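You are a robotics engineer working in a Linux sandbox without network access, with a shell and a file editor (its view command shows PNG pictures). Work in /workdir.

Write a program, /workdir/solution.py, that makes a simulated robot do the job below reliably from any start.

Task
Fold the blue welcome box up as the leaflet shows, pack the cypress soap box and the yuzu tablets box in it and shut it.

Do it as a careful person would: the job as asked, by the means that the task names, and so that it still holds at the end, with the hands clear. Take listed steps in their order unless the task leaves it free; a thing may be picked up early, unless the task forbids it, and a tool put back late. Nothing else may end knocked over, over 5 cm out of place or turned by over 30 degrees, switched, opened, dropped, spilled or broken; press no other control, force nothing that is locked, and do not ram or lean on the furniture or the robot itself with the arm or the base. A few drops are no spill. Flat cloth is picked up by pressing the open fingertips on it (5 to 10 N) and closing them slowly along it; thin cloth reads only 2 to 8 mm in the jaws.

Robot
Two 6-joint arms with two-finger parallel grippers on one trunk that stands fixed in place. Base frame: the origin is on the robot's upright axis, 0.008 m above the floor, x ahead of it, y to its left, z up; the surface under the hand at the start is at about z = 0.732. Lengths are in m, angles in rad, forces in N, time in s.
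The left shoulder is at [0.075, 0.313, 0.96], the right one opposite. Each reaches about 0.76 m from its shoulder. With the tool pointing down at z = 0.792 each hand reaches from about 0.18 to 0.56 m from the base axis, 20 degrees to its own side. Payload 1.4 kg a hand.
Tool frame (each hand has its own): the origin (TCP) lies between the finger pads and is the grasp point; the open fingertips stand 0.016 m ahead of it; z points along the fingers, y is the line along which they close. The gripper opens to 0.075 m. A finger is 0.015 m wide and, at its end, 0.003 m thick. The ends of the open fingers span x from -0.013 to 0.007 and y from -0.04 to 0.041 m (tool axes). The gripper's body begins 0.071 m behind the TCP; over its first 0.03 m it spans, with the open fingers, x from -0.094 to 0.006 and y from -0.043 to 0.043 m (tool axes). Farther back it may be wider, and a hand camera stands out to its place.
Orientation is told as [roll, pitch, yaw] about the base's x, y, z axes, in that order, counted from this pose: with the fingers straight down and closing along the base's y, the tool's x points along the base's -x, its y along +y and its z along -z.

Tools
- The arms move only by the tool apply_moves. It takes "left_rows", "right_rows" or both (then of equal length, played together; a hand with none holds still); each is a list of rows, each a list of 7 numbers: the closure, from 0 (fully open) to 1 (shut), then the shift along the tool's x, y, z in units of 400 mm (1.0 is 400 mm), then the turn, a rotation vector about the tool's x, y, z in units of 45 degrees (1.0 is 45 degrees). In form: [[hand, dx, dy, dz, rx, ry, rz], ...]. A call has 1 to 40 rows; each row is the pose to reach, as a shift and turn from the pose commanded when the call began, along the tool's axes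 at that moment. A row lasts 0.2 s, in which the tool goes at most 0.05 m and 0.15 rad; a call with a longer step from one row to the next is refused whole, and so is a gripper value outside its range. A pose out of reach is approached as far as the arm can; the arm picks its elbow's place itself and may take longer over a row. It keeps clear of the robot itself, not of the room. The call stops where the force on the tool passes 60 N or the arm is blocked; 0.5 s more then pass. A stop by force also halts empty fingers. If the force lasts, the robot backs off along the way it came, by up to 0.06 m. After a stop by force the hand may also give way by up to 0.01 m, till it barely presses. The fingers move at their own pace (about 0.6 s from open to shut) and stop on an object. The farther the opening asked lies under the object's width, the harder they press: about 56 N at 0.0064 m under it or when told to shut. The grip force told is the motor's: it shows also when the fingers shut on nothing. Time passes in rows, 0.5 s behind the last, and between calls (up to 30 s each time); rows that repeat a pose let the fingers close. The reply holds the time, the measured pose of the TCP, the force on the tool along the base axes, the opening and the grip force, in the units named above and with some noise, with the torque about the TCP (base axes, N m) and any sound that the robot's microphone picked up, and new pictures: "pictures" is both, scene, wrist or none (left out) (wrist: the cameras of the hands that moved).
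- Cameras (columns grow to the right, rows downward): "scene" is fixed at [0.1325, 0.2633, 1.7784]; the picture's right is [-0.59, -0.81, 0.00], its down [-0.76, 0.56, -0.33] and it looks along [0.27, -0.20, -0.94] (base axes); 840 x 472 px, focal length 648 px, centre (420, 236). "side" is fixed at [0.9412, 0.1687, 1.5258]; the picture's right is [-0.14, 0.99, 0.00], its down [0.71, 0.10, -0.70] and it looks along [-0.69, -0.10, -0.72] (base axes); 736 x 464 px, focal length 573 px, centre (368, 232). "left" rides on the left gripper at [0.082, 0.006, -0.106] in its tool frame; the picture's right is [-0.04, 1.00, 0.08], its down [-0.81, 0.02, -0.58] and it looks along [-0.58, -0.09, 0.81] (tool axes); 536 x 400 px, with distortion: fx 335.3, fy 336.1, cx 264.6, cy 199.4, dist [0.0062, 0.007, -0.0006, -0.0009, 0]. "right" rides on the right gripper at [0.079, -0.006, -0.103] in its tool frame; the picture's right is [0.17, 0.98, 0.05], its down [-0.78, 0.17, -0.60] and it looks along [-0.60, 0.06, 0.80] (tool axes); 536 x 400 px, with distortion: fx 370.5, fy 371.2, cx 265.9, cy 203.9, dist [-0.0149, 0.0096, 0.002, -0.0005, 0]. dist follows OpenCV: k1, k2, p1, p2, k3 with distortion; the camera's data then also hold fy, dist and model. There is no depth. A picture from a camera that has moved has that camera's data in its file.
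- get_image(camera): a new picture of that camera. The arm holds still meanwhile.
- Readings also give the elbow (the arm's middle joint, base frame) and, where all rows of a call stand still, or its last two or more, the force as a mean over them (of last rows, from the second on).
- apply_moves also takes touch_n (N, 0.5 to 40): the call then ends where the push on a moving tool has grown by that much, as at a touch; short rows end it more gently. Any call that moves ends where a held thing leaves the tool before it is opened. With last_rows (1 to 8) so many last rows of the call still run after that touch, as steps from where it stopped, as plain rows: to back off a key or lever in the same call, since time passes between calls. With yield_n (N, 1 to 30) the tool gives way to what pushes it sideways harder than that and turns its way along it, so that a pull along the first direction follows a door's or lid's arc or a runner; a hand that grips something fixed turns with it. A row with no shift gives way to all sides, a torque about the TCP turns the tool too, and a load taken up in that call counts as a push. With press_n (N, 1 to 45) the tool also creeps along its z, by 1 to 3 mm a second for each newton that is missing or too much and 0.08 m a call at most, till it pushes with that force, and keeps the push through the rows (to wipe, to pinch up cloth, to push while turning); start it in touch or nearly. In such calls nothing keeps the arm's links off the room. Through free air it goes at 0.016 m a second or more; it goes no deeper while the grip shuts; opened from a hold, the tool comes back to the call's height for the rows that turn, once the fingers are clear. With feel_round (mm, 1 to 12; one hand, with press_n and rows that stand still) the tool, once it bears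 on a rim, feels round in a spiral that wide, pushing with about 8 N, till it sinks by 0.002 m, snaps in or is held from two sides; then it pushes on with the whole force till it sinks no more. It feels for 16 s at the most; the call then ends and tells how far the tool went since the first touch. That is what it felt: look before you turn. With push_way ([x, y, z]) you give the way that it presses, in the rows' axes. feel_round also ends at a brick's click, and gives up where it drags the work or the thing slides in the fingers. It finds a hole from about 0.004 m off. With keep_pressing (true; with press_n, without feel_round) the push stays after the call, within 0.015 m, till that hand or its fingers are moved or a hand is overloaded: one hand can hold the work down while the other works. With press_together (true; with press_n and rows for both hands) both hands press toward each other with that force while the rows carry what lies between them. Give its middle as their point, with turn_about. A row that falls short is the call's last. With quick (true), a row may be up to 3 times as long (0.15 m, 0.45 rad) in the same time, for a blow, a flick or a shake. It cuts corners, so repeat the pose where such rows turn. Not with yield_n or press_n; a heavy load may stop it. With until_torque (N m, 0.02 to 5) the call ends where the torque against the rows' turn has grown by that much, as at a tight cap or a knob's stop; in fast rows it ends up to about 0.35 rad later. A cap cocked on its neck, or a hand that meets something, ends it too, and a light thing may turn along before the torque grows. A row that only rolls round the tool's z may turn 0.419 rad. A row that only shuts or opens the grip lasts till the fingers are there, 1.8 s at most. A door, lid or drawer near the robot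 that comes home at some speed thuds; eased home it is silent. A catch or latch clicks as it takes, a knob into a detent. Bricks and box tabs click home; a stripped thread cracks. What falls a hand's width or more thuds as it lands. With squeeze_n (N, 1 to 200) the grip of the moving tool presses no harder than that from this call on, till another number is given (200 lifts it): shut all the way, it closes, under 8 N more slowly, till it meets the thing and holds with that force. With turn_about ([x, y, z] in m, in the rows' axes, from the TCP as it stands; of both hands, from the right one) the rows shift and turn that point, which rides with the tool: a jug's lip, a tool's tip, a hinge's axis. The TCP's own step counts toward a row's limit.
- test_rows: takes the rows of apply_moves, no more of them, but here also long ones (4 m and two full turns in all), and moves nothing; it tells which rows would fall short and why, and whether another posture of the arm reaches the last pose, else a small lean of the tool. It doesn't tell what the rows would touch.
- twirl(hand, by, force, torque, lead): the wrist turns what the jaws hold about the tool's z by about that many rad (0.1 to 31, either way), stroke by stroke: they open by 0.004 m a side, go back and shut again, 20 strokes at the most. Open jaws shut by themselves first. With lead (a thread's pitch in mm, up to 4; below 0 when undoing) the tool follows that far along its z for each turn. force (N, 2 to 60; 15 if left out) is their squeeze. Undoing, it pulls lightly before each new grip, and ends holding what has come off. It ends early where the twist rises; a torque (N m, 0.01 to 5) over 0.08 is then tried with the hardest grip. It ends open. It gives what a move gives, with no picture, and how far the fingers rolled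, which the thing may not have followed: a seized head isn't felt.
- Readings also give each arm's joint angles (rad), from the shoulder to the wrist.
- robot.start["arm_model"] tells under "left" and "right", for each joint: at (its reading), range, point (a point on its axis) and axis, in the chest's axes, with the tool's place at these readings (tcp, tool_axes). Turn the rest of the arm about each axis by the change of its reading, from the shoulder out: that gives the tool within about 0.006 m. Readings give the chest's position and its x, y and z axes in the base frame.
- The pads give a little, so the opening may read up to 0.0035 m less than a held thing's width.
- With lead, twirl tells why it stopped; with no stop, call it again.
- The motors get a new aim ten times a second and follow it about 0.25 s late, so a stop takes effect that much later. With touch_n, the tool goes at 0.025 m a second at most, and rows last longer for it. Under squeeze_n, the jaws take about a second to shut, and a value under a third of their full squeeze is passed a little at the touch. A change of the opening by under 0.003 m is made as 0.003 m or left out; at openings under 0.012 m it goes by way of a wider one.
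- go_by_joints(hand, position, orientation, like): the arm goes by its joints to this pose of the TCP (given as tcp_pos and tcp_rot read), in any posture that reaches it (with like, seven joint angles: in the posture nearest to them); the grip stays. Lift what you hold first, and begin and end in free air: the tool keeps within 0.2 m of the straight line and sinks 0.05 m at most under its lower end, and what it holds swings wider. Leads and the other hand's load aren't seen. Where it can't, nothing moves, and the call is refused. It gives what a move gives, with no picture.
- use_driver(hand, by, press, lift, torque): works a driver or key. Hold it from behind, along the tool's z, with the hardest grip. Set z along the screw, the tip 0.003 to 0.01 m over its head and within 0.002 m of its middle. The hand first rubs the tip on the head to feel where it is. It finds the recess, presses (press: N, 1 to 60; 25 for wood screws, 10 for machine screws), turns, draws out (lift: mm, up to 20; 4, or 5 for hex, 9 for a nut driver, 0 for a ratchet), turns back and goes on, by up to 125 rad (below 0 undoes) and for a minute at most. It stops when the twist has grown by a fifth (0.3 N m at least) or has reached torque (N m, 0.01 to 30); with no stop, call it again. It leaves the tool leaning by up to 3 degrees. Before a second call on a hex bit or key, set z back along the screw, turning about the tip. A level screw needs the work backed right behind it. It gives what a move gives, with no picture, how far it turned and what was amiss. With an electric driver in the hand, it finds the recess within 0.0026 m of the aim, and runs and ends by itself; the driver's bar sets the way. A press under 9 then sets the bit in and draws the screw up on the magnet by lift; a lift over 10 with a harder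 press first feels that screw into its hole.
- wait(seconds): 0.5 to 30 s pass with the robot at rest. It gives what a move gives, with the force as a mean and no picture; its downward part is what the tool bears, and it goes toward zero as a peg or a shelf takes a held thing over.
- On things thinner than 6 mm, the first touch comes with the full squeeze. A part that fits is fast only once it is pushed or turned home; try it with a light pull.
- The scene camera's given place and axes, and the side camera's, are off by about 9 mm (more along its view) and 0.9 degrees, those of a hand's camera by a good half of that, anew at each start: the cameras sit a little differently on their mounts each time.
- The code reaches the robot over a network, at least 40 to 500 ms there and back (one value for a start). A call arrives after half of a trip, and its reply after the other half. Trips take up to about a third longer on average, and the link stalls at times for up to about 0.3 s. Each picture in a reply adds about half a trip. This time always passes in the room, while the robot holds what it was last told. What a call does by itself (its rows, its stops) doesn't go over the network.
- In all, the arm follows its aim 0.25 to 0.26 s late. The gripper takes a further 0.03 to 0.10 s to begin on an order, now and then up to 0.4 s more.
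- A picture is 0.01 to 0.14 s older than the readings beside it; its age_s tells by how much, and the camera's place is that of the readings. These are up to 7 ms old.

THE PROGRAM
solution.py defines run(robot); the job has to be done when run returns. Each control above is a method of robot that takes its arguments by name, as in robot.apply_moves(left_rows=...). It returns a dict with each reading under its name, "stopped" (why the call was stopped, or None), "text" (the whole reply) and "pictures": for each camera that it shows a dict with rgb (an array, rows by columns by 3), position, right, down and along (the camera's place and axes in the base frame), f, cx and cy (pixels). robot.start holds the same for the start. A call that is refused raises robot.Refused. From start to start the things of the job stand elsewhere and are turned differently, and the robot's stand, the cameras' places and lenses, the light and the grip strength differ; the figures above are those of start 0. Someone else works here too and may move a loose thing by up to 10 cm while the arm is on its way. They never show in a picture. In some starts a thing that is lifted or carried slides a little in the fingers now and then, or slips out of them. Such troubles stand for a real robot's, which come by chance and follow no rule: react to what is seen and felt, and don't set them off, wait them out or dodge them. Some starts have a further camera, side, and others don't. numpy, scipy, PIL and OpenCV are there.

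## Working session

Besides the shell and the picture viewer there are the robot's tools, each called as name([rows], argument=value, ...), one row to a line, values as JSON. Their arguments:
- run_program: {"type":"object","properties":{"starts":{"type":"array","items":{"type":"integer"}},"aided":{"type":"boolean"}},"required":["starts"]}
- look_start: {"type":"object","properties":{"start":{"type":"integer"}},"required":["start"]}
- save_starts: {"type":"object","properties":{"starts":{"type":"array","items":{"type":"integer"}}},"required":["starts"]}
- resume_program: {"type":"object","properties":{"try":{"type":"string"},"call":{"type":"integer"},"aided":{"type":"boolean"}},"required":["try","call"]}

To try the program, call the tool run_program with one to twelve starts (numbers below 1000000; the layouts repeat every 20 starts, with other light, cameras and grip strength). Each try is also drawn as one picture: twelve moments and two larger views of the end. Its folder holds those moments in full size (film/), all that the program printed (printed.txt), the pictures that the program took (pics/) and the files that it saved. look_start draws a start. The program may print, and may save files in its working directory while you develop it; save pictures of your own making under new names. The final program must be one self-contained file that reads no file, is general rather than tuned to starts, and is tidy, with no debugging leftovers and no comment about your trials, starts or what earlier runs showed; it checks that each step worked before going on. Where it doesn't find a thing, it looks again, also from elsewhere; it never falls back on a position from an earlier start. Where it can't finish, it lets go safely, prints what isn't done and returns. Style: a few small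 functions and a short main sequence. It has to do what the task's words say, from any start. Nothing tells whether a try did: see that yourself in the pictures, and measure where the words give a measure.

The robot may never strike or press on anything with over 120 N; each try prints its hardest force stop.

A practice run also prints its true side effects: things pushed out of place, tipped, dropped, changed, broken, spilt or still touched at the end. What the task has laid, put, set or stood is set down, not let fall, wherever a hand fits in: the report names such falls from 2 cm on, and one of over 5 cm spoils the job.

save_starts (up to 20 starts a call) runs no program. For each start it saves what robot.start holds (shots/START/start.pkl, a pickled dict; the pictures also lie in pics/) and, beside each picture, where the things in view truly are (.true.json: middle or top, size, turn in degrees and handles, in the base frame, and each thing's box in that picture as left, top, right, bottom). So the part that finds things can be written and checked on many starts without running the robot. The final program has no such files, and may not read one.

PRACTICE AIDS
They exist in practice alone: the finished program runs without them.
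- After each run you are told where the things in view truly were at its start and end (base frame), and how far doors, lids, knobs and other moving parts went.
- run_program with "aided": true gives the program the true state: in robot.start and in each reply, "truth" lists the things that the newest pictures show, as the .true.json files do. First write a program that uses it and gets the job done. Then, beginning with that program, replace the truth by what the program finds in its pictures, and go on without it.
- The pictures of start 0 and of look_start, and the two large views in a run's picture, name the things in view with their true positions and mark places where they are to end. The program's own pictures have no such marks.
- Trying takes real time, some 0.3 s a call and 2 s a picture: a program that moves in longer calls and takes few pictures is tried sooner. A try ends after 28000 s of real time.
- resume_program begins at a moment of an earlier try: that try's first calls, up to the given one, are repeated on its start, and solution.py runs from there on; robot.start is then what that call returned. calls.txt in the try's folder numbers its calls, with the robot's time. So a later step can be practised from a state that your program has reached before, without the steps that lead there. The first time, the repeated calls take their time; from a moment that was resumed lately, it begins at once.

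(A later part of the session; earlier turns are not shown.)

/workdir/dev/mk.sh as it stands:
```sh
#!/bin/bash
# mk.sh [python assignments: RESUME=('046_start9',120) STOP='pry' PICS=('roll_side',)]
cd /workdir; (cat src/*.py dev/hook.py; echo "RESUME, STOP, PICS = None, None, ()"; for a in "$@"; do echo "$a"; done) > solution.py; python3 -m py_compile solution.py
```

```bash
cd /workdir && dev/mk.sh
```

```text
(no output)
```

run_program(starts=[430,431,432,433,434,435,436,437,438,439,445,446], aided=true)

```text
start 430: the program ran to its end; ended at 1199 s after 602 calls; force stops 0; side effects: none; picture: runs/133_start430/film.png
truly, at the start (base frame, m): blue welcome box middle [0.394, 0.13, 0.739], turned -95.0 degrees; cypress soap box middle [0.581, -0.092, 0.746], turned 88.0 degrees; blue welcome box inside top [0.398, 0.13, 0.74], turned -95.0 degrees; yuzu tablets box middle [0.56, 0.368, 0.745], turned 99.0 degrees; blue welcome box left inner wall middle [0.411, 0.316, 0.739], turned to -0.0 degrees (shut 90.0, open 0.0); blue welcome box left wall top middle [0.408, 0.284, 0.739], turned to -0.0 degrees (shut 90.0, open 0.0); blue welcome box left front ear middle [0.326, 0.249, 0.739], turned to -0.0 degrees (shut 90.0, open 0.0); blue welcome box left outer wall middle [0.405, 0.252, 0.739], turned to -0.0 degrees (shut 90.0, open 0.0); blue pyjama top middle [0.609, 0.72, 0.771], its own corners (two of the hem, then the upper outer ends) [[0.647, 0.626, 0.741], [0.645, 0.718, 0.739], [0.676, 0.793, 0.741], [0.516, 0.679, 0.738]], the middle of its top edge [0.563, 0.812, 0.748], 23% lying open; blue welcome box right inner wall middle [0.377, -0.055, 0.739], turned to -0.0 degrees (shut 90.0, open 0.0)
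truly, at the end (base frame, m): blue welcome box middle [0.373, 0.022, 0.739], turned -90.0 degrees; cypress soap box middle [0.386, 0.019, 0.749], turned 91.0 degrees; blue welcome box inside top [0.377, 0.022, 0.74], turned -90.0 degrees; yuzu tablets box middle [0.391, 0.043, 0.765], turned 88.0 degrees; blue welcome box left wall top middle [0.372, 0.113, 0.797], turned to 94.6 degrees (shut 90.0, open 0.0); blue welcome box left front ear middle [0.343, 0.112, 0.767], turned to 89.4 degrees (shut 90.0, open 0.0); blue welcome box right wall top middle [0.374, -0.068, 0.797], turned to 92.9 degrees (shut 90.0, open 0.0); blue welcome box left outer wall middle [0.372, 0.116, 0.768], turned to 89.5 degrees (shut 90.0, open 0.0); blue welcome box left lid wing middle [0.374, 0.104, 0.774], turned to 91.9 degrees (shut 90.0, open 0.0); blue welcome box left inner wall middle [0.372, 0.109, 0.768], turned to 84.6 degrees (shut 90.0, open 0.0); blue welcome box right front ear middle [0.344, -0.068, 0.767], turned to 89.4 degrees (shut 90.0, open 0.0); blue welcome box right outer wall middle [0.374, -0.071, 0.768], turned to 89.5 degrees (shut 90.0, open 0.0); blue welcome box left back ear middle [0.401, 0.113, 0.766], turned to 89.5 degrees (shut 90.0, open 0.0); blue welcome box right inner wall middle [0.374, -0.064, 0.768], turned to 86.4 degrees (shut 90.0, open 0.0); blue welcome box right lid wing middle [0.375, -0.059, 0.774], turned to 92.0 degrees (shut 90.0, open 0.0); blue welcome box right back ear middle [0.402, -0.068, 0.766], turned to 89.5 degrees (shut 90.0, open 0.0)
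truly, parts that move: blue welcome box left inner wall turns from 90 (shut) to 0 (open) degrees: -0 at the start, -0 to 107.5 on the way, 84.6 at the end; blue welcome box left wall top turns from 90 (shut) to 0 (open) degrees: -0 at the start, -0 to 99.6 on the way, 94.6 at the end; blue welcome box left front ear turns from 90 (shut) to 0 (open) degrees: -0 at the start, -16.5 to 147.5 on the way, 89.4 at the end; blue welcome box left outer wall turns from 90 (shut) to 0 (open) degrees: -0 at the start, -0 to 90.4 on the way, 89.5 at the end; blue welcome box right inner wall turns from 90 (shut) to 0 (open) degrees: -0 at the start, -0 to 111.2 on the way, 86.4 at the end; blue welcome box front wall turns from 90 (shut) to 0 (open) degrees: 0 at the start, 0 to 144.2 on the way, 89.3 at the end; blue welcome box left back ear turns from 90 (shut) to 0 (open) degrees: 0 at the start, -16.1 to 146.7 on the way, 89.5 at the end; blue welcome box back wall turns from 90 (shut) to 0 (open) degrees: -0 at the start, -0 to 143.8 on the way, 91.1 at the end
DONE 2031 s

start 431: the program ran to its end; ended at 1160 s after 654 calls; force stops 0; side effects: none; picture: runs/133_start431/film.png
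truly, at the start (base frame, m): blue welcome box middle [0.294, 0.115, 0.736], turned -85.0 degrees; cypress soap box middle [0.473, -0.088, 0.743], turned 67.0 degrees; blue welcome box inside top [0.298, 0.116, 0.737], turned -85.0 degrees; yuzu tablets box middle [0.372, 0.489, 0.743], turned 26.0 degrees; blue welcome box right outer wall middle [0.304, -0.007, 0.736], turned to -0.0 degrees (shut 90.0, open 0.0); blue welcome box right front ear middle [0.224, -0.003, 0.736], turned to -0.0 degrees (shut 90.0, open 0.0); blue welcome box right wall top middle [0.306, -0.039, 0.736], turned to -0.0 degrees (shut 90.0, open 0.0); blue welcome box right inner wall middle [0.309, -0.07, 0.736], turned to -0.0 degrees (shut 90.0, open 0.0); blue welcome box left inner wall middle [0.279, 0.301, 0.736], turned to -0.0 degrees (shut 90.0, open 0.0); blue welcome box front wall middle [0.214, 0.109, 0.736], turned to 0.0 degrees (shut 90.0, open 0.0); blue welcome box left wall top middle [0.282, 0.27, 0.736], turned to -0.0 degrees (shut 90.0, open 0.0); blue welcome box right back ear middle [0.382, 0.01, 0.736], turned to 0.0 degrees (shut 90.0, open 0.0); blue welcome box left outer wall middle [0.284, 0.238, 0.736], turned to -0.0 degrees (shut 90.0, open 0.0); blue welcome box left front ear middle [0.206, 0.221, 0.736], turned to -0.0 degrees (shut 90.0, open 0.0); blue welcome box back wall middle [0.374, 0.122, 0.736], turned to -0.0 degrees (shut 90.0, open 0.0); blue welcome box left back ear middle [0.364, 0.234, 0.736], turned to 0.0 degrees (shut 90.0, open 0.0)
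truly, at the end (base frame, m): blue welcome box middle [0.387, 0.021, 0.736], turned -94.0 degrees; cypress soap box middle [0.399, 0.022, 0.746], turned 87.0 degrees; blue welcome box inside top [0.391, 0.02, 0.737], turned -94.0 degrees; yuzu tablets box middle [0.399, 0.022, 0.763], turned -94.0 degrees; blue welcome box left wall top middle [0.394, 0.111, 0.793], turned to 94.1 degrees (shut 90.0, open 0.0); blue welcome box right wall top middle [0.381, -0.069, 0.794], turned to 91.9 degrees (shut 90.0, open 0.0); blue welcome box left front ear middle [0.364, 0.113, 0.763], turned to 89.4 degrees (shut 90.0, open 0.0); blue welcome box right front ear middle [0.352, -0.067, 0.763], turned to 89.4 degrees (shut 90.0, open 0.0); blue welcome box left outer wall middle [0.394, 0.114, 0.765], turned to 89.5 degrees (shut 90.0, open 0.0); blue welcome box right outer wall middle [0.381, -0.073, 0.765], turned to 89.5 degrees (shut 90.0, open 0.0); blue welcome box left lid wing middle [0.394, 0.102, 0.77], turned to 90.4 degrees (shut 90.0, open 0.0); blue welcome box left inner wall middle [0.393, 0.107, 0.765], turned to 85.2 degrees (shut 90.0, open 0.0); blue welcome box right inner wall middle [0.381, -0.066, 0.765], turned to 87.4 degrees (shut 90.0, open 0.0); blue welcome box right lid wing middle [0.383, -0.061, 0.77], turned to 91.1 degrees (shut 90.0, open 0.0); blue welcome box right back ear middle [0.409, -0.071, 0.763], turned to 89.5 degrees (shut 90.0, open 0.0); blue welcome box left back ear middle [0.422, 0.108, 0.763], turned to 89.5 degrees (shut 90.0, open 0.0)
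truly, parts that move: blue welcome box right outer wall turns from 90 (shut) to 0 (open) degrees: -0 at the start, -0.1 to 90.4 on the way, 89.5 at the end; blue welcome box right front ear turns from 90 (shut) to 0 (open) degrees: -0 at the start, -18.2 to 151.7 on the way, 89.4 at the end; blue welcome box right wall top turns from 90 (shut) to 0 (open) degrees: -0 at the start, -0.6 to 94.8 on the way, 91.9 at the end; blue welcome box right inner wall turns from 90 (shut) to 0 (open) degrees: -0 at the start, -0 to 111 on the way, 87.4 at the end; blue welcome box left inner wall turns from 90 (shut) to 0 (open) degrees: -0 at the start, -0 to 109.6 on the way, 85.2 at the end; blue welcome box front wall turns from 90 (shut) to 0 (open) degrees: 0 at the start, 0 to 144.8 on the way, 89.3 at the end; blue welcome box left wall top turns from 90 (shut) to 0 (open) degrees: -0 at the start, -0 to 99.5 on the way, 94.1 at the end; blue welcome box right back ear turns from 90 (shut) to 0 (open) degrees: 0 at the start, -16.4 to 149.8 on the way, 89.5 at the end
DONE 1903 s

start 432: the program ran to its end; ended at 1088 s after 568 calls; force stops 0; side effects: none; picture: runs/133_start432/film.png
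truly, at the start (base frame, m): blue welcome box middle [0.267, 0.041, 0.732], turned -118.0 degrees; cypress soap box middle [0.454, -0.223, 0.739], turned -158.0 degrees; blue welcome box inside top [0.27, 0.039, 0.733], turned -118.0 degrees; yuzu tablets box middle [0.463, 0.354, 0.738], turned 130.0 degrees; blue welcome box left wall top middle [0.34, 0.177, 0.732], turned to -0.0 degrees (shut 90.0, open 0.0); blue welcome box left inner wall middle [0.355, 0.205, 0.732], turned to -0.0 degrees (shut 90.0, open 0.0); blue welcome box left outer wall middle [0.325, 0.149, 0.732], turned to -0.0 degrees (shut 90.0, open 0.0); blue welcome box left back ear middle [0.39, 0.102, 0.732], turned to 0.0 degrees (shut 90.0, open 0.0); blue welcome box left front ear middle [0.25, 0.177, 0.732], turned to -0.0 degrees (shut 90.0, open 0.0); blue welcome box right back ear middle [0.283, -0.096, 0.732], turned to 0.0 degrees (shut 90.0, open 0.0); blue welcome box right outer wall middle [0.209, -0.067, 0.732], turned to -0.0 degrees (shut 90.0, open 0.0); blue welcome box right wall top middle [0.193, -0.096, 0.732], turned to -0.0 degrees (shut 90.0, open 0.0); blue welcome box back wall middle [0.338, 0.002, 0.732], turned to -0.0 degrees (shut 90.0, open 0.0); blue welcome box right inner wall middle [0.179, -0.123, 0.732], turned to -0.0 degrees (shut 90.0, open 0.0); blue welcome box right lid wing middle [0.359, -0.126, 0.732], turned to 0.0 degrees (shut 90.0, open 0.0); blue welcome box left lid wing middle [0.456, 0.056, 0.732], turned to 0.0 degrees (shut 90.0, open 0.0)
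truly, at the end (base frame, m): blue welcome box middle [0.386, 0.009, 0.732], turned -93.0 degrees; cypress soap box middle [0.396, 0.008, 0.742], turned -94.0 degrees; blue welcome box inside top [0.39, 0.009, 0.733], turned -93.0 degrees; yuzu tablets box middle [0.394, 0.006, 0.759], turned 87.0 degrees; blue welcome box left wall top middle [0.39, 0.099, 0.789], turned to 94.2 degrees (shut 90.0, open 0.0); blue welcome box right wall top middle [0.381, -0.081, 0.79], turned to 91.7 degrees (shut 90.0, open 0.0); blue welcome box left front ear middle [0.361, 0.101, 0.759], turned to 89.4 degrees (shut 90.0, open 0.0); blue welcome box left outer wall middle [0.39, 0.103, 0.761], turned to 89.5 degrees (shut 90.0, open 0.0); blue welcome box right outer wall middle [0.381, -0.084, 0.761], turned to 89.5 degrees (shut 90.0, open 0.0); blue welcome box left inner wall middle [0.39, 0.095, 0.761], turned to 85.1 degrees (shut 90.0, open 0.0); blue welcome box left lid wing middle [0.391, 0.089, 0.766], turned to 94.1 degrees (shut 90.0, open 0.0); blue welcome box right inner wall middle [0.381, -0.077, 0.761], turned to 87.6 degrees (shut 90.0, open 0.0); blue welcome box right lid wing middle [0.383, -0.072, 0.766], turned to 91.6 degrees (shut 90.0, open 0.0); blue welcome box left back ear middle [0.418, 0.098, 0.759], turned to 89.5 degrees (shut 90.0, open 0.0); blue welcome box right back ear middle [0.41, -0.082, 0.759], turned to 89.5 degrees (shut 90.0, open 0.0); blue welcome box front wall middle [0.334, 0.012, 0.76], turned to 89.2 degrees (shut 90.0, open 0.0)
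truly, parts that move: blue welcome box left wall top turns from 90 (shut) to 0 (open) degrees: -0 at the start, -0 to 99.5 on the way, 94.2 at the end; blue welcome box left inner wall turns from 90 (shut) to 0 (open) degrees: -0 at the start, -0 to 110.7 on the way, 85.1 at the end; blue welcome box left outer wall turns from 90 (shut) to 0 (open) degrees: -0 at the start, -0 to 90.4 on the way, 89.5 at the end; blue welcome box left back ear turns from 90 (shut) to 0 (open) degrees: 0 at the start, -12.3 to 147.2 on the way, 89.5 at the end; blue welcome box left front ear turns from 90 (shut) to 0 (open) degrees: -0 at the start, -12.7 to 149.8 on the way, 89.4 at the end; blue welcome box right back ear turns from 90 (shut) to 0 (open) degrees: 0 at the start, -12.3 to 149.4 on the way, 89.5 at the end; blue welcome box right outer wall turns from 90 (shut) to 0 (open) degrees: -0 at the start, -2.3 to 90.4 on the way, 89.5 at the end; blue welcome box right wall top turns from 90 (shut) to 0 (open) degrees: -0 at the start, -0.5 to 93.8 on the way, 91.7 at the end
DONE 1903 s

start 433: the program ran to its end; ended at 1370 s after 802 calls; force stops 0; side effects: none; picture: runs/133_start433/film.png
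truly, at the start (base frame, m): blue welcome box middle [0.252, -0.098, 0.747], turned -104.0 degrees; cypress soap box middle [0.363, -0.357, 0.754], turned 154.0 degrees; blue welcome box inside top [0.256, -0.099, 0.748], turned -104.0 degrees; yuzu tablets box middle [0.539, 0.209, 0.754], turned -139.0 degrees; blue welcome box right back ear middle [0.302, -0.226, 0.747], turned to 0.0 degrees (shut 90.0, open 0.0); blue welcome box right lid wing middle [0.382, -0.236, 0.747], turned to 0.0 degrees (shut 90.0, open 0.0); blue welcome box right outer wall middle [0.223, -0.217, 0.747], turned to -0.0 degrees (shut 90.0, open 0.0); blue welcome box right wall top middle [0.215, -0.248, 0.747], turned to -0.0 degrees (shut 90.0, open 0.0); blue welcome box back wall middle [0.33, -0.117, 0.747], turned to -0.0 degrees (shut 90.0, open 0.0); blue welcome box lid middle [0.407, -0.136, 0.747], turned to -0.0 degrees (shut 90.0, open 0.0); blue welcome box right inner wall middle [0.207, -0.279, 0.747], turned to -0.0 degrees (shut 90.0, open 0.0); blue welcome box tuck flap middle [0.48, -0.154, 0.747], turned to -0.0 degrees (shut 90.0, open 0.0); blue welcome box right front ear middle [0.148, -0.188, 0.747], turned to -0.0 degrees (shut 90.0, open 0.0); blue welcome box front wall middle [0.174, -0.079, 0.747], turned to 0.0 degrees (shut 90.0, open 0.0); blue welcome box left lid wing middle [0.432, -0.036, 0.747], turned to 0.0 degrees (shut 90.0, open 0.0); blue welcome box left back ear middle [0.356, -0.008, 0.747], turned to 0.0 degrees (shut 90.0, open 0.0)
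truly, at the end (base frame, m): blue welcome box middle [0.397, -0.022, 0.747], turned -91.0 degrees; cypress soap box middle [0.409, -0.018, 0.757], turned -89.0 degrees; blue welcome box inside top [0.401, -0.022, 0.748], turned -91.0 degrees; yuzu tablets box middle [0.409, -0.019, 0.774], turned 89.0 degrees; blue welcome box right wall top middle [0.395, -0.112, 0.804], turned to 94.7 degrees (shut 90.0, open 0.0); blue welcome box right front ear middle [0.366, -0.112, 0.775], turned to 89.4 degrees (shut 90.0, open 0.0); blue welcome box right outer wall middle [0.395, -0.116, 0.776], turned to 89.5 degrees (shut 90.0, open 0.0); blue welcome box left wall top middle [0.398, 0.068, 0.804], turned to 93.9 degrees (shut 90.0, open 0.0); blue welcome box right inner wall middle [0.396, -0.109, 0.776], turned to 84.6 degrees (shut 90.0, open 0.0); blue welcome box right lid wing middle [0.397, -0.103, 0.781], turned to 93.7 degrees (shut 90.0, open 0.0); blue welcome box left front ear middle [0.368, 0.068, 0.775], turned to 89.4 degrees (shut 90.0, open 0.0); blue welcome box right back ear middle [0.424, -0.113, 0.774], turned to 89.5 degrees (shut 90.0, open 0.0); blue welcome box left outer wall middle [0.398, 0.071, 0.776], turned to 89.5 degrees (shut 90.0, open 0.0); blue welcome box left inner wall middle [0.398, 0.064, 0.776], turned to 85.4 degrees (shut 90.0, open 0.0); blue welcome box left lid wing middle [0.399, 0.06, 0.781], turned to 90.1 degrees (shut 90.0, open 0.0); blue welcome box left back ear middle [0.426, 0.067, 0.774], turned to 89.5 degrees (shut 90.0, open 0.0)
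truly, parts that move: blue welcome box right back ear turns from 90 (shut) to 0 (open) degrees: 0 at the start, -13.2 to 149.8 on the way, 89.5 at the end; blue welcome box right lid wing turns from 90 (shut) to 0 (open) degrees: 0 at the start, 0 to 163.8 on the way, 93.7 at the end; blue welcome box right outer wall turns from 90 (shut) to 0 (open) degrees: -0 at the start, -0 to 90.4 on the way, 89.5 at the end; blue welcome box right wall top turns from 90 (shut) to 0 (open) degrees: -0 at the start, -0.5 to 98.2 on the way, 94.7 at the end; blue welcome box back wall turns from 90 (shut) to 0 (open) degrees: -0 at the start, -0 to 143.2 on the way, 91.1 at the end; blue welcome box lid turns from 90 (shut) to 0 (open) degrees: -0 at the start, -6.8 to 91.5 on the way, 91.5 at the end; blue welcome box right inner wall turns from 90 (shut) to 0 (open) degrees: -0 at the start, -0 to 111.7 on the way, 84.6 at the end; blue welcome box tuck flap turns from 90 (shut) to 0 (open) degrees: -0 at the start, -0.2 to 107.5 on the way, 88.1 at the end
DONE 2063 s

start 434: the program ran to its end; ended at 1181 s after 587 calls; force stops 0; side effects: none; picture: runs/133_start434/film.png
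truly, at the start (base frame, m): blue welcome box middle [0.429, -0.057, 0.736], turned -134.0 degrees; cypress soap box middle [0.505, -0.312, 0.744], turned -115.0 degrees; blue welcome box inside top [0.432, -0.06, 0.738], turned -134.0 degrees; yuzu tablets box middle [0.601, 0.391, 0.742], turned -64.0 degrees; blue pyjama top middle [0.645, 0.616, 0.769], its own corners (two of the hem, then the upper outer ends) [[0.673, 0.518, 0.738], [0.68, 0.61, 0.736], [0.719, 0.682, 0.739], [0.548, 0.585, 0.736]], the middle of its top edge [0.608, 0.712, 0.746], 23% lying open; blue welcome box right lid wing middle [0.471, -0.242, 0.736], turned to 0.0 degrees (shut 90.0, open 0.0); blue welcome box right inner wall middle [0.299, -0.191, 0.736], turned to -0.0 degrees (shut 90.0, open 0.0); blue welcome box right back ear middle [0.407, -0.193, 0.736], turned to 0.0 degrees (shut 90.0, open 0.0); blue welcome box right wall top middle [0.321, -0.168, 0.736], turned to -0.0 degrees (shut 90.0, open 0.0); blue welcome box right outer wall middle [0.343, -0.145, 0.736], turned to -0.0 degrees (shut 90.0, open 0.0)
truly, at the end (base frame, m): blue welcome box middle [0.388, -0.015, 0.736], turned -92.0 degrees; cypress soap box middle [0.4, -0.014, 0.747], turned -91.0 degrees; blue welcome box inside top [0.392, -0.015, 0.738], turned -92.0 degrees; yuzu tablets box middle [0.395, -0.02, 0.763], turned -93.0 degrees; blue welcome box right wall top middle [0.384, -0.105, 0.794], turned to 92.0 degrees (shut 90.0, open 0.0); blue welcome box right front ear middle [0.354, -0.104, 0.764], turned to 89.4 degrees (shut 90.0, open 0.0); blue welcome box right outer wall middle [0.384, -0.109, 0.766], turned to 89.5 degrees (shut 90.0, open 0.0); blue welcome box right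 lid wing middle [0.385, -0.097, 0.771], turned to 91.6 degrees (shut 90.0, open 0.0); blue welcome box right inner wall middle [0.384, -0.102, 0.766], turned to 87.3 degrees (shut 90.0, open 0.0); blue welcome box left wall top middle [0.391, 0.075, 0.794], turned to 92.1 degrees (shut 90.0, open 0.0); blue welcome box left front ear middle [0.362, 0.076, 0.764], turned to 89.4 degrees (shut 90.0, open 0.0); blue welcome box right back ear middle [0.412, -0.106, 0.764], turned to 89.5 degrees (shut 90.0, open 0.0); blue welcome box left outer wall middle [0.391, 0.078, 0.766], turned to 89.5 degrees (shut 90.0, open 0.0); blue welcome box left lid wing middle [0.392, 0.067, 0.771], turned to 88.9 degrees (shut 90.0, open 0.0); blue welcome box left inner wall middle [0.391, 0.071, 0.766], turned to 87.2 degrees (shut 90.0, open 0.0); blue welcome box left back ear middle [0.42, 0.074, 0.764], turned to 89.4 degrees (shut 90.0, open 0.0)
truly, parts that move: blue welcome box right lid wing turns from 90 (shut) to 0 (open) degrees: 0 at the start, 0 to 159.3 on the way, 91.6 at the end; blue welcome box right inner wall turns from 90 (shut) to 0 (open) degrees: -0 at the start, -0 to 110.5 on the way, 87.3 at the end; blue welcome box right back ear turns from 90 (shut) to 0 (open) degrees: 0 at the start, -15.7 to 152.2 on the way, 89.5 at the end; blue welcome box right wall top turns from 90 (shut) to 0 (open) degrees: -0 at the start, -0.5 to 98.7 on the way, 92 at the end; blue welcome box right outer wall turns from 90 (shut) to 0 (open) degrees: -0 at the start, -1.2 to 90.4 on the way, 89.5 at the end; blue welcome box left front ear turns from 90 (shut) to 0 (open) degrees: -0 at the start, -14.2 to 152.7 on the way, 89.4 at the end; blue welcome box front wall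 turns from 90 (shut) to 0 (open) degrees: 0 at the start, 0 to 143.6 on the way, 89.3 at the end; blue welcome box left wall top turns from 90 (shut) to 0 (open) degrees: -0 at the start, -0 to 99.6 on the way, 92.1 at the end
DONE 1998 s

start 435: the program ran to its end; ended at 1432 s after 703 calls; force stops 0; side effects: none; picture: runs/133_start435/film.png
truly, at the start (base frame, m): blue welcome box middle [0.337, 0.101, 0.732], turned -66.0 degrees; cypress soap box middle [0.565, -0.192, 0.74], turned 124.0 degrees; blue welcome box inside top [0.34, 0.103, 0.733], turned -66.0 degrees; yuzu tablets box middle [0.494, 0.434, 0.738], turned 10.0 degrees; blue welcome box left outer wall middle [0.287, 0.213, 0.732], turned to -0.0 degrees (shut 90.0, open 0.0); blue welcome box left back ear middle [0.363, 0.236, 0.732], turned to 0.0 degrees (shut 90.0, open 0.0); blue welcome box left wall top middle [0.274, 0.242, 0.732], turned to -0.0 degrees (shut 90.0, open 0.0); blue welcome box left inner wall middle [0.261, 0.271, 0.732], turned to -0.0 degrees (shut 90.0, open 0.0); blue welcome box left front ear middle [0.219, 0.171, 0.732], turned to -0.0 degrees (shut 90.0, open 0.0); blue welcome box back wall middle [0.41, 0.134, 0.732], turned to -0.0 degrees (shut 90.0, open 0.0); blue welcome box left lid wing middle [0.441, 0.26, 0.732], turned to 0.0 degrees (shut 90.0, open 0.0); blue welcome box front wall middle [0.264, 0.068, 0.732], turned to 0.0 degrees (shut 90.0, open 0.0); blue welcome box lid middle [0.482, 0.166, 0.732], turned to -0.0 degrees (shut 90.0, open 0.0); blue welcome box right back ear middle [0.455, 0.031, 0.732], turned to 0.0 degrees (shut 90.0, open 0.0); blue welcome box tuck flap middle [0.551, 0.197,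 0.732], turned to -0.0 degrees (shut 90.0, open 0.0); blue welcome box right outer wall middle [0.387, -0.011, 0.732], turned to -0.0 degrees (shut 90.0, open 0.0)
truly, at the end (base frame, m): blue welcome box middle [0.382, -0.004, 0.732], turned -92.0 degrees; cypress soap box middle [0.395, -0.008, 0.743], turned -91.0 degrees; blue welcome box inside top [0.386, -0.004, 0.733], turned -92.0 degrees; yuzu tablets box middle [0.395, -0.014, 0.76], turned -91.0 degrees; blue welcome box left wall top middle [0.385, 0.086, 0.79], turned to 94.0 degrees (shut 90.0, open 0.0); blue welcome box right wall top middle [0.38, -0.094, 0.79], turned to 93.1 degrees (shut 90.0, open 0.0); blue welcome box left front ear middle [0.356, 0.087, 0.76], turned to 89.4 degrees (shut 90.0, open 0.0); blue welcome box right front ear middle [0.35, -0.093, 0.76], turned to 89.4 degrees (shut 90.0, open 0.0); blue welcome box left outer wall middle [0.385, 0.089, 0.761], turned to 89.5 degrees (shut 90.0, open 0.0); blue welcome box right outer wall middle [0.38, -0.098, 0.761], turned to 89.5 degrees (shut 90.0, open 0.0); blue welcome box left inner wall middle [0.385, 0.082, 0.761], turned to 85.3 degrees (shut 90.0, open 0.0); blue welcome box left lid wing middle [0.386, 0.077, 0.767], turned to 92.4 degrees (shut 90.0, open 0.0); blue welcome box right inner wall middle [0.38, -0.09, 0.761], turned to 86.2 degrees (shut 90.0, open 0.0); blue welcome box right lid wing middle [0.381, -0.086, 0.767], turned to 91.0 degrees (shut 90.0, open 0.0); blue welcome box right back ear middle [0.408, -0.095, 0.759], turned to 89.5 degrees (shut 90.0, open 0.0); blue welcome box left back ear middle [0.413, 0.085, 0.759], turned to 89.4 degrees (shut 90.0, open 0.0)
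truly, parts that move: blue welcome box left outer wall turns from 90 (shut) to 0 (open) degrees: -0 at the start, -0 to 90.5 on the way, 89.5 at the end; blue welcome box left back ear turns from 90 (shut) to 0 (open) degrees: 0 at the start, -15.6 to 148.7 on the way, 89.4 at the end; blue welcome box left wall top turns from 90 (shut) to 0 (open) degrees: -0 at the start, -0 to 99.6 on the way, 94 at the end; blue welcome box left inner wall turns from 90 (shut) to 0 (open) degrees: -0 at the start, -0 to 110.9 on the way, 85.3 at the end; blue welcome box left front ear turns from 90 (shut) to 0 (open) degrees: -0 at the start, -27.4 to 151.4 on the way, 89.4 at the end; blue welcome box back wall turns from 90 (shut) to 0 (open) degrees: -0 at the start, -0 to 143.7 on the way, 91.1 at the end; blue welcome box left lid wing turns from 90 (shut) to 0 (open) degrees: 0 at the start, 0 to 160.3 on the way, 92.4 at the end; blue welcome box front wall turns from 90 (shut) to 0 (open) degrees: 0 at the start, 0 to 148.2 on the way, 89.3 at the end
DONE 2220 s

start 436: the program ran to its end; ended at 1175 s after 614 calls; force stops 0; side effects: none; picture: runs/133_start436/film.png
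truly, at the start (base frame, m): blue welcome box middle [0.377, -0.097, 0.743], turned -82.0 degrees; cypress soap box middle [0.551, -0.262, 0.751], turned -16.0 degrees; blue welcome box inside top [0.381, -0.097, 0.745], turned -82.0 degrees; yuzu tablets box middle [0.511, 0.31, 0.75], turned 84.0 degrees; blue welcome box right inner wall middle [0.403, -0.282, 0.743], turned to -0.0 degrees (shut 90.0, open 0.0); blue welcome box right front ear middle [0.315, -0.219, 0.743], turned to -0.0 degrees (shut 90.0, open 0.0); blue welcome box right wall top middle [0.399, -0.251, 0.743], turned to -0.0 degrees (shut 90.0, open 0.0); blue welcome box right outer wall middle [0.394, -0.218, 0.743], turned to -0.0 degrees (shut 90.0, open 0.0); blue pyjama top middle [0.573, 0.609, 0.776], its own corners (two of the hem, then the upper outer ends) [[0.615, 0.517, 0.745], [0.608, 0.609, 0.743], [0.637, 0.686, 0.746], [0.482, 0.565, 0.743]], the middle of its top edge [0.522, 0.699, 0.752], 23% lying open; blue welcome box left inner wall middle [0.352, 0.087, 0.743], turned to -0.0 degrees (shut 90.0, open 0.0)
truly, at the end (base frame, m): blue welcome box middle [0.387, -0.014, 0.743], turned -91.0 degrees; cypress soap box middle [0.4, -0.014, 0.754], turned 90.0 degrees; blue welcome box inside top [0.391, -0.014, 0.745], turned -91.0 degrees; blue welcome box right wall top middle [0.386, -0.104, 0.801], turned to 92.3 degrees (shut 90.0, open 0.0); blue welcome box right front ear middle [0.357, -0.103, 0.771], turned to 89.4 degrees (shut 90.0, open 0.0); blue welcome box right outer wall middle [0.386, -0.107, 0.773], turned to 89.5 degrees (shut 90.0, open 0.0); blue welcome box right inner wall middle [0.386, -0.1, 0.773], turned to 87.0 degrees (shut 90.0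, open 0.0); blue welcome box right lid wing middle [0.387, -0.095, 0.778], turned to 92.4 degrees (shut 90.0, open 0.0); blue welcome box left wall top middle [0.389, 0.077, 0.801], turned to 94.1 degrees (shut 90.0, open 0.0); blue welcome box left front ear middle [0.359, 0.077, 0.771], turned to 89.4 degrees (shut 90.0, open 0.0); blue welcome box left outer wall middle [0.389, 0.08, 0.773], turned to 89.5 degrees (shut 90.0, open 0.0); blue welcome box left inner wall middle [0.389, 0.073, 0.773], turned to 85.1 degrees (shut 90.0, open 0.0); blue welcome box left lid wing middle [0.39, 0.068, 0.778], turned to 91.9 degrees (shut 90.0, open 0.0); blue welcome box left back ear middle [0.417, 0.076, 0.77], turned to 89.5 degrees (shut 90.0, open 0.0); blue welcome box front wall middle [0.336, -0.013, 0.772], turned to 89.3 degrees (shut 90.0, open 0.0); blue welcome box tuck flap middle [0.339, -0.013, 0.771], turned to 88.1 degrees (shut 90.0, open 0.0)
truly, parts that move: blue welcome box right inner wall turns from 90 (shut) to 0 (open) degrees: -0 at the start, -0 to 109.4 on the way, 87 at the end; blue welcome box right front ear turns from 90 (shut) to 0 (open) degrees: -0 at the start, -24.1 to 150.8 on the way, 89.4 at the end; blue welcome box right wall top turns from 90 (shut) to 0 (open) degrees: -0 at the start, -0.8 to 99 on the way, 92.3 at the end; blue welcome box right outer wall turns from 90 (shut) to 0 (open) degrees: -0 at the start, -3.3 to 90.4 on the way, 89.5 at the end; blue welcome box left inner wall turns from 90 (shut) to 0 (open) degrees: -0 at the start, -0.1 to 109.9 on the way, 85.1 at the end; blue welcome box left back ear turns from 90 (shut) to 0 (open) degrees: 0 at the start, -24.8 to 147.5 on the way, 89.5 at the end; blue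 welcome box left wall top turns from 90 (shut) to 0 (open) degrees: -0 at the start, -0 to 99.5 on the way, 94.1 at the end; blue welcome box left lid wing turns from 90 (shut) to 0 (open) degrees: 0 at the start, -16.6 to 159.8 on the way, 91.9 at the end
DONE 1955 s

start 437: the program ran to its end; ended at 1276 s after 574 calls; force stops 0; side effects: none; picture: runs/133_start437/film.png
truly, at the start (base frame, m): blue welcome box middle [0.319, -0.067, 0.743], turned -101.0 degrees; cypress soap box middle [0.576, -0.334, 0.75], turned 0.0 degrees; blue welcome box inside top [0.323, -0.068, 0.744], turned -101.0 degrees; yuzu tablets box middle [0.492, 0.277, 0.75], turned 167.0 degrees; blue welcome box left inner wall middle [0.353, 0.116, 0.743], turned to -0.0 degrees (shut 90.0, open 0.0); blue welcome box left wall top middle [0.347, 0.085, 0.743], turned to -0.0 degrees (shut 90.0, open 0.0); blue welcome box left outer wall middle [0.341, 0.054, 0.743], turned to -0.0 degrees (shut 90.0, open 0.0); blue welcome box left front ear middle [0.262, 0.058, 0.743], turned to -0.0 degrees (shut 90.0, open 0.0); blue welcome box left back ear middle [0.417, 0.029, 0.743], turned to 0.0 degrees (shut 90.0, open 0.0); blue welcome box front wall middle [0.24, -0.052, 0.743], turned to 0.0 degrees (shut 90.0, open 0.0); blue welcome box left lid wing middle [0.495, 0.005, 0.743], turned to 0.0 degrees (shut 90.0, open 0.0); blue welcome box back wall middle [0.398, -0.081, 0.743], turned to -0.0 degrees (shut 90.0, open 0.0); blue welcome box lid middle [0.476, -0.096, 0.743], turned to -0.0 degrees (shut 90.0, open 0.0); blue welcome box right front ear middle [0.221, -0.163, 0.743], turned to -0.0 degrees (shut 90.0, open 0.0); blue welcome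 box right inner wall middle [0.285, -0.25, 0.743], turned to -0.0 degrees (shut 90.0, open 0.0); blue welcome box right outer wall middle [0.297, -0.187, 0.743], turned to -0.0 degrees (shut 90.0, open 0.0)
truly, at the end (base frame, m): blue welcome box middle [0.389, 0.0, 0.743], turned -92.0 degrees; cypress soap box middle [0.402, 0.0, 0.753], turned 90.0 degrees; blue welcome box inside top [0.393, 0.0, 0.744], turned -92.0 degrees; yuzu tablets box middle [0.402, -0.002, 0.771], turned 88.0 degrees; blue welcome box left wall top middle [0.392, 0.09, 0.8], turned to 94.0 degrees (shut 90.0, open 0.0); blue welcome box right wall top middle [0.385, -0.09, 0.8], turned to 93.2 degrees (shut 90.0, open 0.0); blue welcome box left front ear middle [0.363, 0.091, 0.77], turned to 89.4 degrees (shut 90.0, open 0.0); blue welcome box right front ear middle [0.356, -0.089, 0.77], turned to 89.4 degrees (shut 90.0, open 0.0); blue welcome box left outer wall middle [0.392, 0.094, 0.772], turned to 89.5 degrees (shut 90.0, open 0.0); blue welcome box right outer wall middle [0.385, -0.093, 0.772], turned to 89.5 degrees (shut 90.0, open 0.0); blue welcome box left lid wing middle [0.393, 0.082, 0.777], turned to 90.0 degrees (shut 90.0, open 0.0); blue welcome box left inner wall middle [0.392, 0.086, 0.772], turned to 85.3 degrees (shut 90.0, open 0.0); blue welcome box right inner wall middle [0.385, -0.086, 0.772], turned to 86.1 degrees (shut 90.0, open 0.0); blue welcome box right lid wing middle [0.387, -0.082, 0.777], turned to 90.7 degrees (shut 90.0, open 0.0); blue welcome box left back ear middle [0.421, 0.089, 0.77], turned to 89.5 degrees (shut 90.0, open 0.0); blue welcome box front wall middle [0.337, 0.002, 0.771], turned to 89.3 degrees (shut 90.0, open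 0.0)
truly, parts that move: blue welcome box left inner wall turns from 90 (shut) to 0 (open) degrees: -0 at the start, -0 to 111.3 on the way, 85.3 at the end; blue welcome box left wall top turns from 90 (shut) to 0 (open) degrees: -0 at the start, -0 to 99.6 on the way, 94 at the end; blue welcome box left outer wall turns from 90 (shut) to 0 (open) degrees: -0 at the start, -0 to 90.5 on the way, 89.5 at the end; blue welcome box left front ear turns from 90 (shut) to 0 (open) degrees: -0 at the start, -8.4 to 150.5 on the way, 89.4 at the end; blue welcome box left back ear turns from 90 (shut) to 0 (open) degrees: 0 at the start, -11.2 to 149 on the way, 89.5 at the end; blue welcome box front wall turns from 90 (shut) to 0 (open) degrees: 0 at the start, 0 to 141.2 on the way, 89.3 at the end; blue welcome box left lid wing turns from 90 (shut) to 0 (open) degrees: 0 at the start, 0 to 157.7 on the way, 90 at the end; blue welcome box back wall turns from 90 (shut) to 0 (open) degrees: -0 at the start, -0 to 142.8 on the way, 91 at the end
DONE 2114 s

start 438: the program ran to its end; ended at 1070 s after 519 calls; force stops 0; side effects: none; picture: runs/133_start438/film.png
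truly, at the start (base frame, m): blue welcome box middle [0.359, -0.02, 0.742], turned -105.0 degrees; cypress soap box middle [0.588, -0.226, 0.75], turned 120.0 degrees; blue welcome box inside top [0.363, -0.021, 0.744], turned -105.0 degrees; yuzu tablets box middle [0.354, 0.377, 0.749], turned 50.0 degrees; blue welcome box left front ear middle [0.312, 0.109, 0.742], turned to -0.0 degrees (shut 90.0, open 0.0); blue welcome box left wall top middle [0.4, 0.13, 0.742], turned to -0.0 degrees (shut 90.0, open 0.0); blue welcome box left outer wall middle [0.391, 0.099, 0.742], turned to -0.0 degrees (shut 90.0, open 0.0); blue welcome box left inner wall middle [0.408, 0.16, 0.742], turned to -0.0 degrees (shut 90.0, open 0.0); blue welcome box front wall middle [0.282, 0.001, 0.742], turned to 0.0 degrees (shut 90.0, open 0.0); blue welcome box left back ear middle [0.465, 0.068, 0.742], turned to 0.0 degrees (shut 90.0, open 0.0); blue welcome box back wall middle [0.437, -0.04, 0.742], turned to -0.0 degrees (shut 90.0, open 0.0); blue welcome box right front ear middle [0.254, -0.108, 0.742], turned to -0.0 degrees (shut 90.0, open 0.0); blue welcome box left lid wing middle [0.54, 0.039, 0.742], turned to 0.0 degrees (shut 90.0, open 0.0); blue welcome box right outer wall middle [0.328, -0.138, 0.742], turned to -0.0 degrees (shut 90.0, open 0.0); blue welcome box lid middle [0.513, -0.061, 0.742], turned to -0.0 degrees (shut 90.0, open 0.0); blue welcome box right back ear middle [0.407, -0.149, 0.742], turned to 0.0 degrees (shut 90.0, open 0.0)
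truly, at the end (base frame, m): blue welcome box middle [0.39, 0.015, 0.742], turned -91.0 degrees; cypress soap box middle [0.403, 0.008, 0.753], turned -91.0 degrees; blue welcome box inside top [0.394, 0.014, 0.744], turned -91.0 degrees; yuzu tablets box middle [0.403, 0.013, 0.77], turned -90.0 degrees; blue welcome box right wall top middle [0.389, -0.076, 0.8], turned to 93.4 degrees (shut 90.0, open 0.0); blue welcome box left wall top middle [0.391, 0.105, 0.8], turned to 94.2 degrees (shut 90.0, open 0.0); blue welcome box left front ear middle [0.362, 0.105, 0.77], turned to 89.4 degrees (shut 90.0, open 0.0); blue welcome box right front ear middle [0.36, -0.075, 0.77], turned to 89.4 degrees (shut 90.0, open 0.0); blue welcome box right outer wall middle [0.389, -0.079, 0.772], turned to 89.5 degrees (shut 90.0, open 0.0); blue welcome box left outer wall middle [0.391, 0.108, 0.772], turned to 89.5 degrees (shut 90.0, open 0.0); blue welcome box right inner wall middle [0.389, -0.072, 0.772], turned to 85.8 degrees (shut 90.0, open 0.0); blue welcome box right lid wing middle [0.391, -0.067, 0.777], turned to 91.4 degrees (shut 90.0, open 0.0); blue welcome box left inner wall middle [0.391, 0.101, 0.772], turned to 85.1 degrees (shut 90.0, open 0.0); blue welcome box left lid wing middle [0.392, 0.095, 0.777], turned to 93.8 degrees (shut 90.0, open 0.0); blue welcome box right back ear middle [0.418, -0.076, 0.769], turned to 89.5 degrees (shut 90.0, open 0.0); blue welcome box left back ear middle [0.42, 0.104, 0.769], turned to 89.5 degrees (shut 90.0, open 0.0)
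truly, parts that move: blue welcome box left front ear turns from 90 (shut) to 0 (open) degrees: -0 at the start, -20.8 to 149.5 on the way, 89.4 at the end; blue welcome box left wall top turns from 90 (shut) to 0 (open) degrees: -0 at the start, -0 to 99.6 on the way, 94.2 at the end; blue welcome box left outer wall turns from 90 (shut) to 0 (open) degrees: -0 at the start, -0 to 90.4 on the way, 89.5 at the end; blue welcome box left inner wall turns from 90 (shut) to 0 (open) degrees: -0 at the start, -0 to 112 on the way, 85.1 at the end; blue welcome box front wall turns from 90 (shut) to 0 (open) degrees: 0 at the start, 0 to 145.9 on the way, 89.3 at the end; blue welcome box left back ear turns from 90 (shut) to 0 (open) degrees: 0 at the start, -20.1 to 147.2 on the way, 89.5 at the end; blue welcome box back wall turns from 90 (shut) to 0 (open) degrees: -0 at the start, -0 to 145.3 on the way, 91.1 at the end; blue welcome box right front ear turns from 90 (shut) to 0 (open) degrees: -0 at the start, -20.8 to 149.4 on the way, 89.4 at the end
DONE 1871 s

start 439: the program ran to its end; ended at 1178 s after 586 calls; force stops 0; side effects: none; picture: runs/133_start439/film.png
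truly, at the start (base frame, m): blue welcome box middle [0.393, -0.129, 0.746], turned -89.0 degrees; cypress soap box middle [0.512, -0.379, 0.754], turned 177.0 degrees; blue welcome box inside top [0.397, -0.129, 0.747], turned -89.0 degrees; yuzu tablets box middle [0.454, 0.212, 0.752], turned 118.0 degrees; blue welcome box right front ear middle [0.316, -0.243, 0.746], turned to -0.0 degrees (shut 90.0, open 0.0); blue welcome box right outer wall middle [0.396, -0.252, 0.746], turned to -0.0 degrees (shut 90.0, open 0.0); blue welcome box right wall top middle [0.396, -0.284, 0.746], turned to -0.0 degrees (shut 90.0, open 0.0); blue welcome box front wall middle [0.313, -0.131, 0.746], turned to 0.0 degrees (shut 90.0, open 0.0); blue welcome box right inner wall middle [0.397, -0.315, 0.746], turned to -0.0 degrees (shut 90.0, open 0.0); blue welcome box right back ear middle [0.475, -0.24, 0.746], turned to 0.0 degrees (shut 90.0, open 0.0); blue welcome box back wall middle [0.474, -0.128, 0.746], turned to -0.0 degrees (shut 90.0, open 0.0); blue pyjama top middle [0.562, 0.562, 0.778], its own corners (two of the hem, then the upper outer ends) [[0.6, 0.467, 0.748], [0.597, 0.559, 0.746], [0.629, 0.635, 0.748], [0.469, 0.521, 0.746]], the middle of its top edge [0.516, 0.654, 0.755], 23% lying open; blue welcome box left front ear middle [0.312, -0.018, 0.746], turned to -0.0 degrees (shut 90.0, open 0.0); blue welcome box right lid wing middle [0.555, -0.229, 0.746], turned to 0.0 degrees (shut 90.0, open 0.0); blue welcome box left outer wall middle [0.391, -0.007, 0.746], turned to -0.0 degrees (shut 90.0, open 0.0); blue welcome box lid middle [0.553, -0.126, 0.746], turned to -0.0 degrees (shut 90.0, open 0.0)
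truly, at the end (base frame, m): blue welcome box middle [0.372, -0.014, 0.746], turned -87.0 degrees; cypress soap box middle [0.386, -0.013, 0.757], turned -87.0 degrees; blue welcome box inside top [0.376, -0.014, 0.747], turned -87.0 degrees; yuzu tablets box middle [0.385, -0.013, 0.774], turned 93.0 degrees; blue welcome box right wall top middle [0.377, -0.104, 0.804], turned to 94.6 degrees (shut 90.0, open 0.0); blue welcome box right front ear middle [0.348, -0.106, 0.774], turned to 89.4 degrees (shut 90.0, open 0.0); blue welcome box right outer wall middle [0.377, -0.107, 0.775], turned to 89.5 degrees (shut 90.0, open 0.0); blue welcome box left wall top middle [0.367, 0.076, 0.804], turned to 92.8 degrees (shut 90.0, open 0.0); blue welcome box right lid wing middle [0.378, -0.095, 0.781], turned to 91.9 degrees (shut 90.0, open 0.0); blue welcome box right inner wall middle [0.377, -0.1, 0.775], turned to 84.6 degrees (shut 90.0, open 0.0); blue welcome box left front ear middle [0.337, 0.074, 0.774], turned to 89.4 degrees (shut 90.0, open 0.0); blue welcome box left outer wall middle [0.366, 0.079, 0.775], turned to 89.5 degrees (shut 90.0, open 0.0); blue welcome box right back ear middle [0.405, -0.102, 0.773], turned to 89.5 degrees (shut 90.0, open 0.0); blue welcome box left inner wall middle [0.367, 0.072, 0.776], turned to 86.5 degrees (shut 90.0, open 0.0); blue welcome box left lid wing middle [0.368, 0.067, 0.781], turned to 91.5 degrees (shut 90.0, open 0.0); blue welcome box left back ear middle [0.395, 0.078, 0.773], turned to 89.4 degrees (shut 90.0, open 0.0)
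truly, parts that move: blue welcome box right front ear turns from 90 (shut) to 0 (open) degrees: -0 at the start, -26.8 to 149.7 on the way, 89.4 at the end; blue welcome box right outer wall turns from 90 (shut) to 0 (open) degrees: -0 at the start, -0.1 to 90.4 on the way, 89.5 at the end; blue welcome box right wall top turns from 90 (shut) to 0 (open) degrees: -0 at the start, -0.9 to 98.7 on the way, 94.6 at the end; blue welcome box front wall turns from 90 (shut) to 0 (open) degrees: 0 at the start, 0 to 147.7 on the way, 89.3 at the end; blue welcome box right inner wall turns from 90 (shut) to 0 (open) degrees: -0 at the start, -0.3 to 110.5 on the way, 84.6 at the end; blue welcome box right back ear turns from 90 (shut) to 0 (open) degrees: 0 at the start, -21 to 150.8 on the way, 89.5 at the end; blue welcome box back wall turns from 90 (shut) to 0 (open) degrees: -0 at the start, -0 to 145.4 on the way, 91.1 at the end; blue welcome box left front ear turns from 90 (shut) to 0 (open) degrees: -0 at the start, -26.8 to 151 on the way, 89.4 at the end
DONE 1971 s

start 445: the program ran to its end; ended at 1217 s after 613 calls; force stops 0; side effects: none; picture: runs/133_start445/film.png
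truly, at the start (base frame, m): blue welcome box middle [0.271, 0.055, 0.739], turned -107.0 degrees; cypress soap box middle [0.454, -0.253, 0.746], turned -10.0 degrees; blue welcome box inside top [0.275, 0.054, 0.74], turned -107.0 degrees; yuzu tablets box middle [0.531, 0.333, 0.745], turned -165.0 degrees; blue welcome box right outer wall middle [0.236, -0.062, 0.739], turned to -0.0 degrees (shut 90.0, open 0.0); blue welcome box right wall top middle [0.226, -0.093, 0.739], turned to -0.0 degrees (shut 90.0, open 0.0); blue welcome box right inner wall middle [0.217, -0.123, 0.739], turned to -0.0 degrees (shut 90.0, open 0.0); blue welcome box right back ear middle [0.314, -0.075, 0.739], turned to 0.0 degrees (shut 90.0, open 0.0); blue welcome box right front ear middle [0.163, -0.029, 0.739], turned to -0.0 degrees (shut 90.0, open 0.0); blue welcome box right lid wing middle [0.394, -0.09, 0.739], turned to 0.0 degrees (shut 90.0, open 0.0); blue welcome box back wall middle [0.349, 0.032, 0.739], turned to -0.0 degrees (shut 90.0, open 0.0); blue welcome box front wall middle [0.195, 0.079, 0.739], turned to 0.0 degrees (shut 90.0, open 0.0); blue welcome box lid middle [0.424, 0.009, 0.739], turned to -0.0 degrees (shut 90.0, open 0.0); blue welcome box tuck flap middle [0.496, -0.013, 0.739], turned to -0.0 degrees (shut 90.0, open 0.0); blue welcome box left back ear middle [0.38, 0.14, 0.739], turned to 0.0 degrees (shut 90.0, open 0.0); blue welcome box left outer wall middle [0.307, 0.173, 0.739], turned to -0.0 degrees (shut 90.0, open 0.0)
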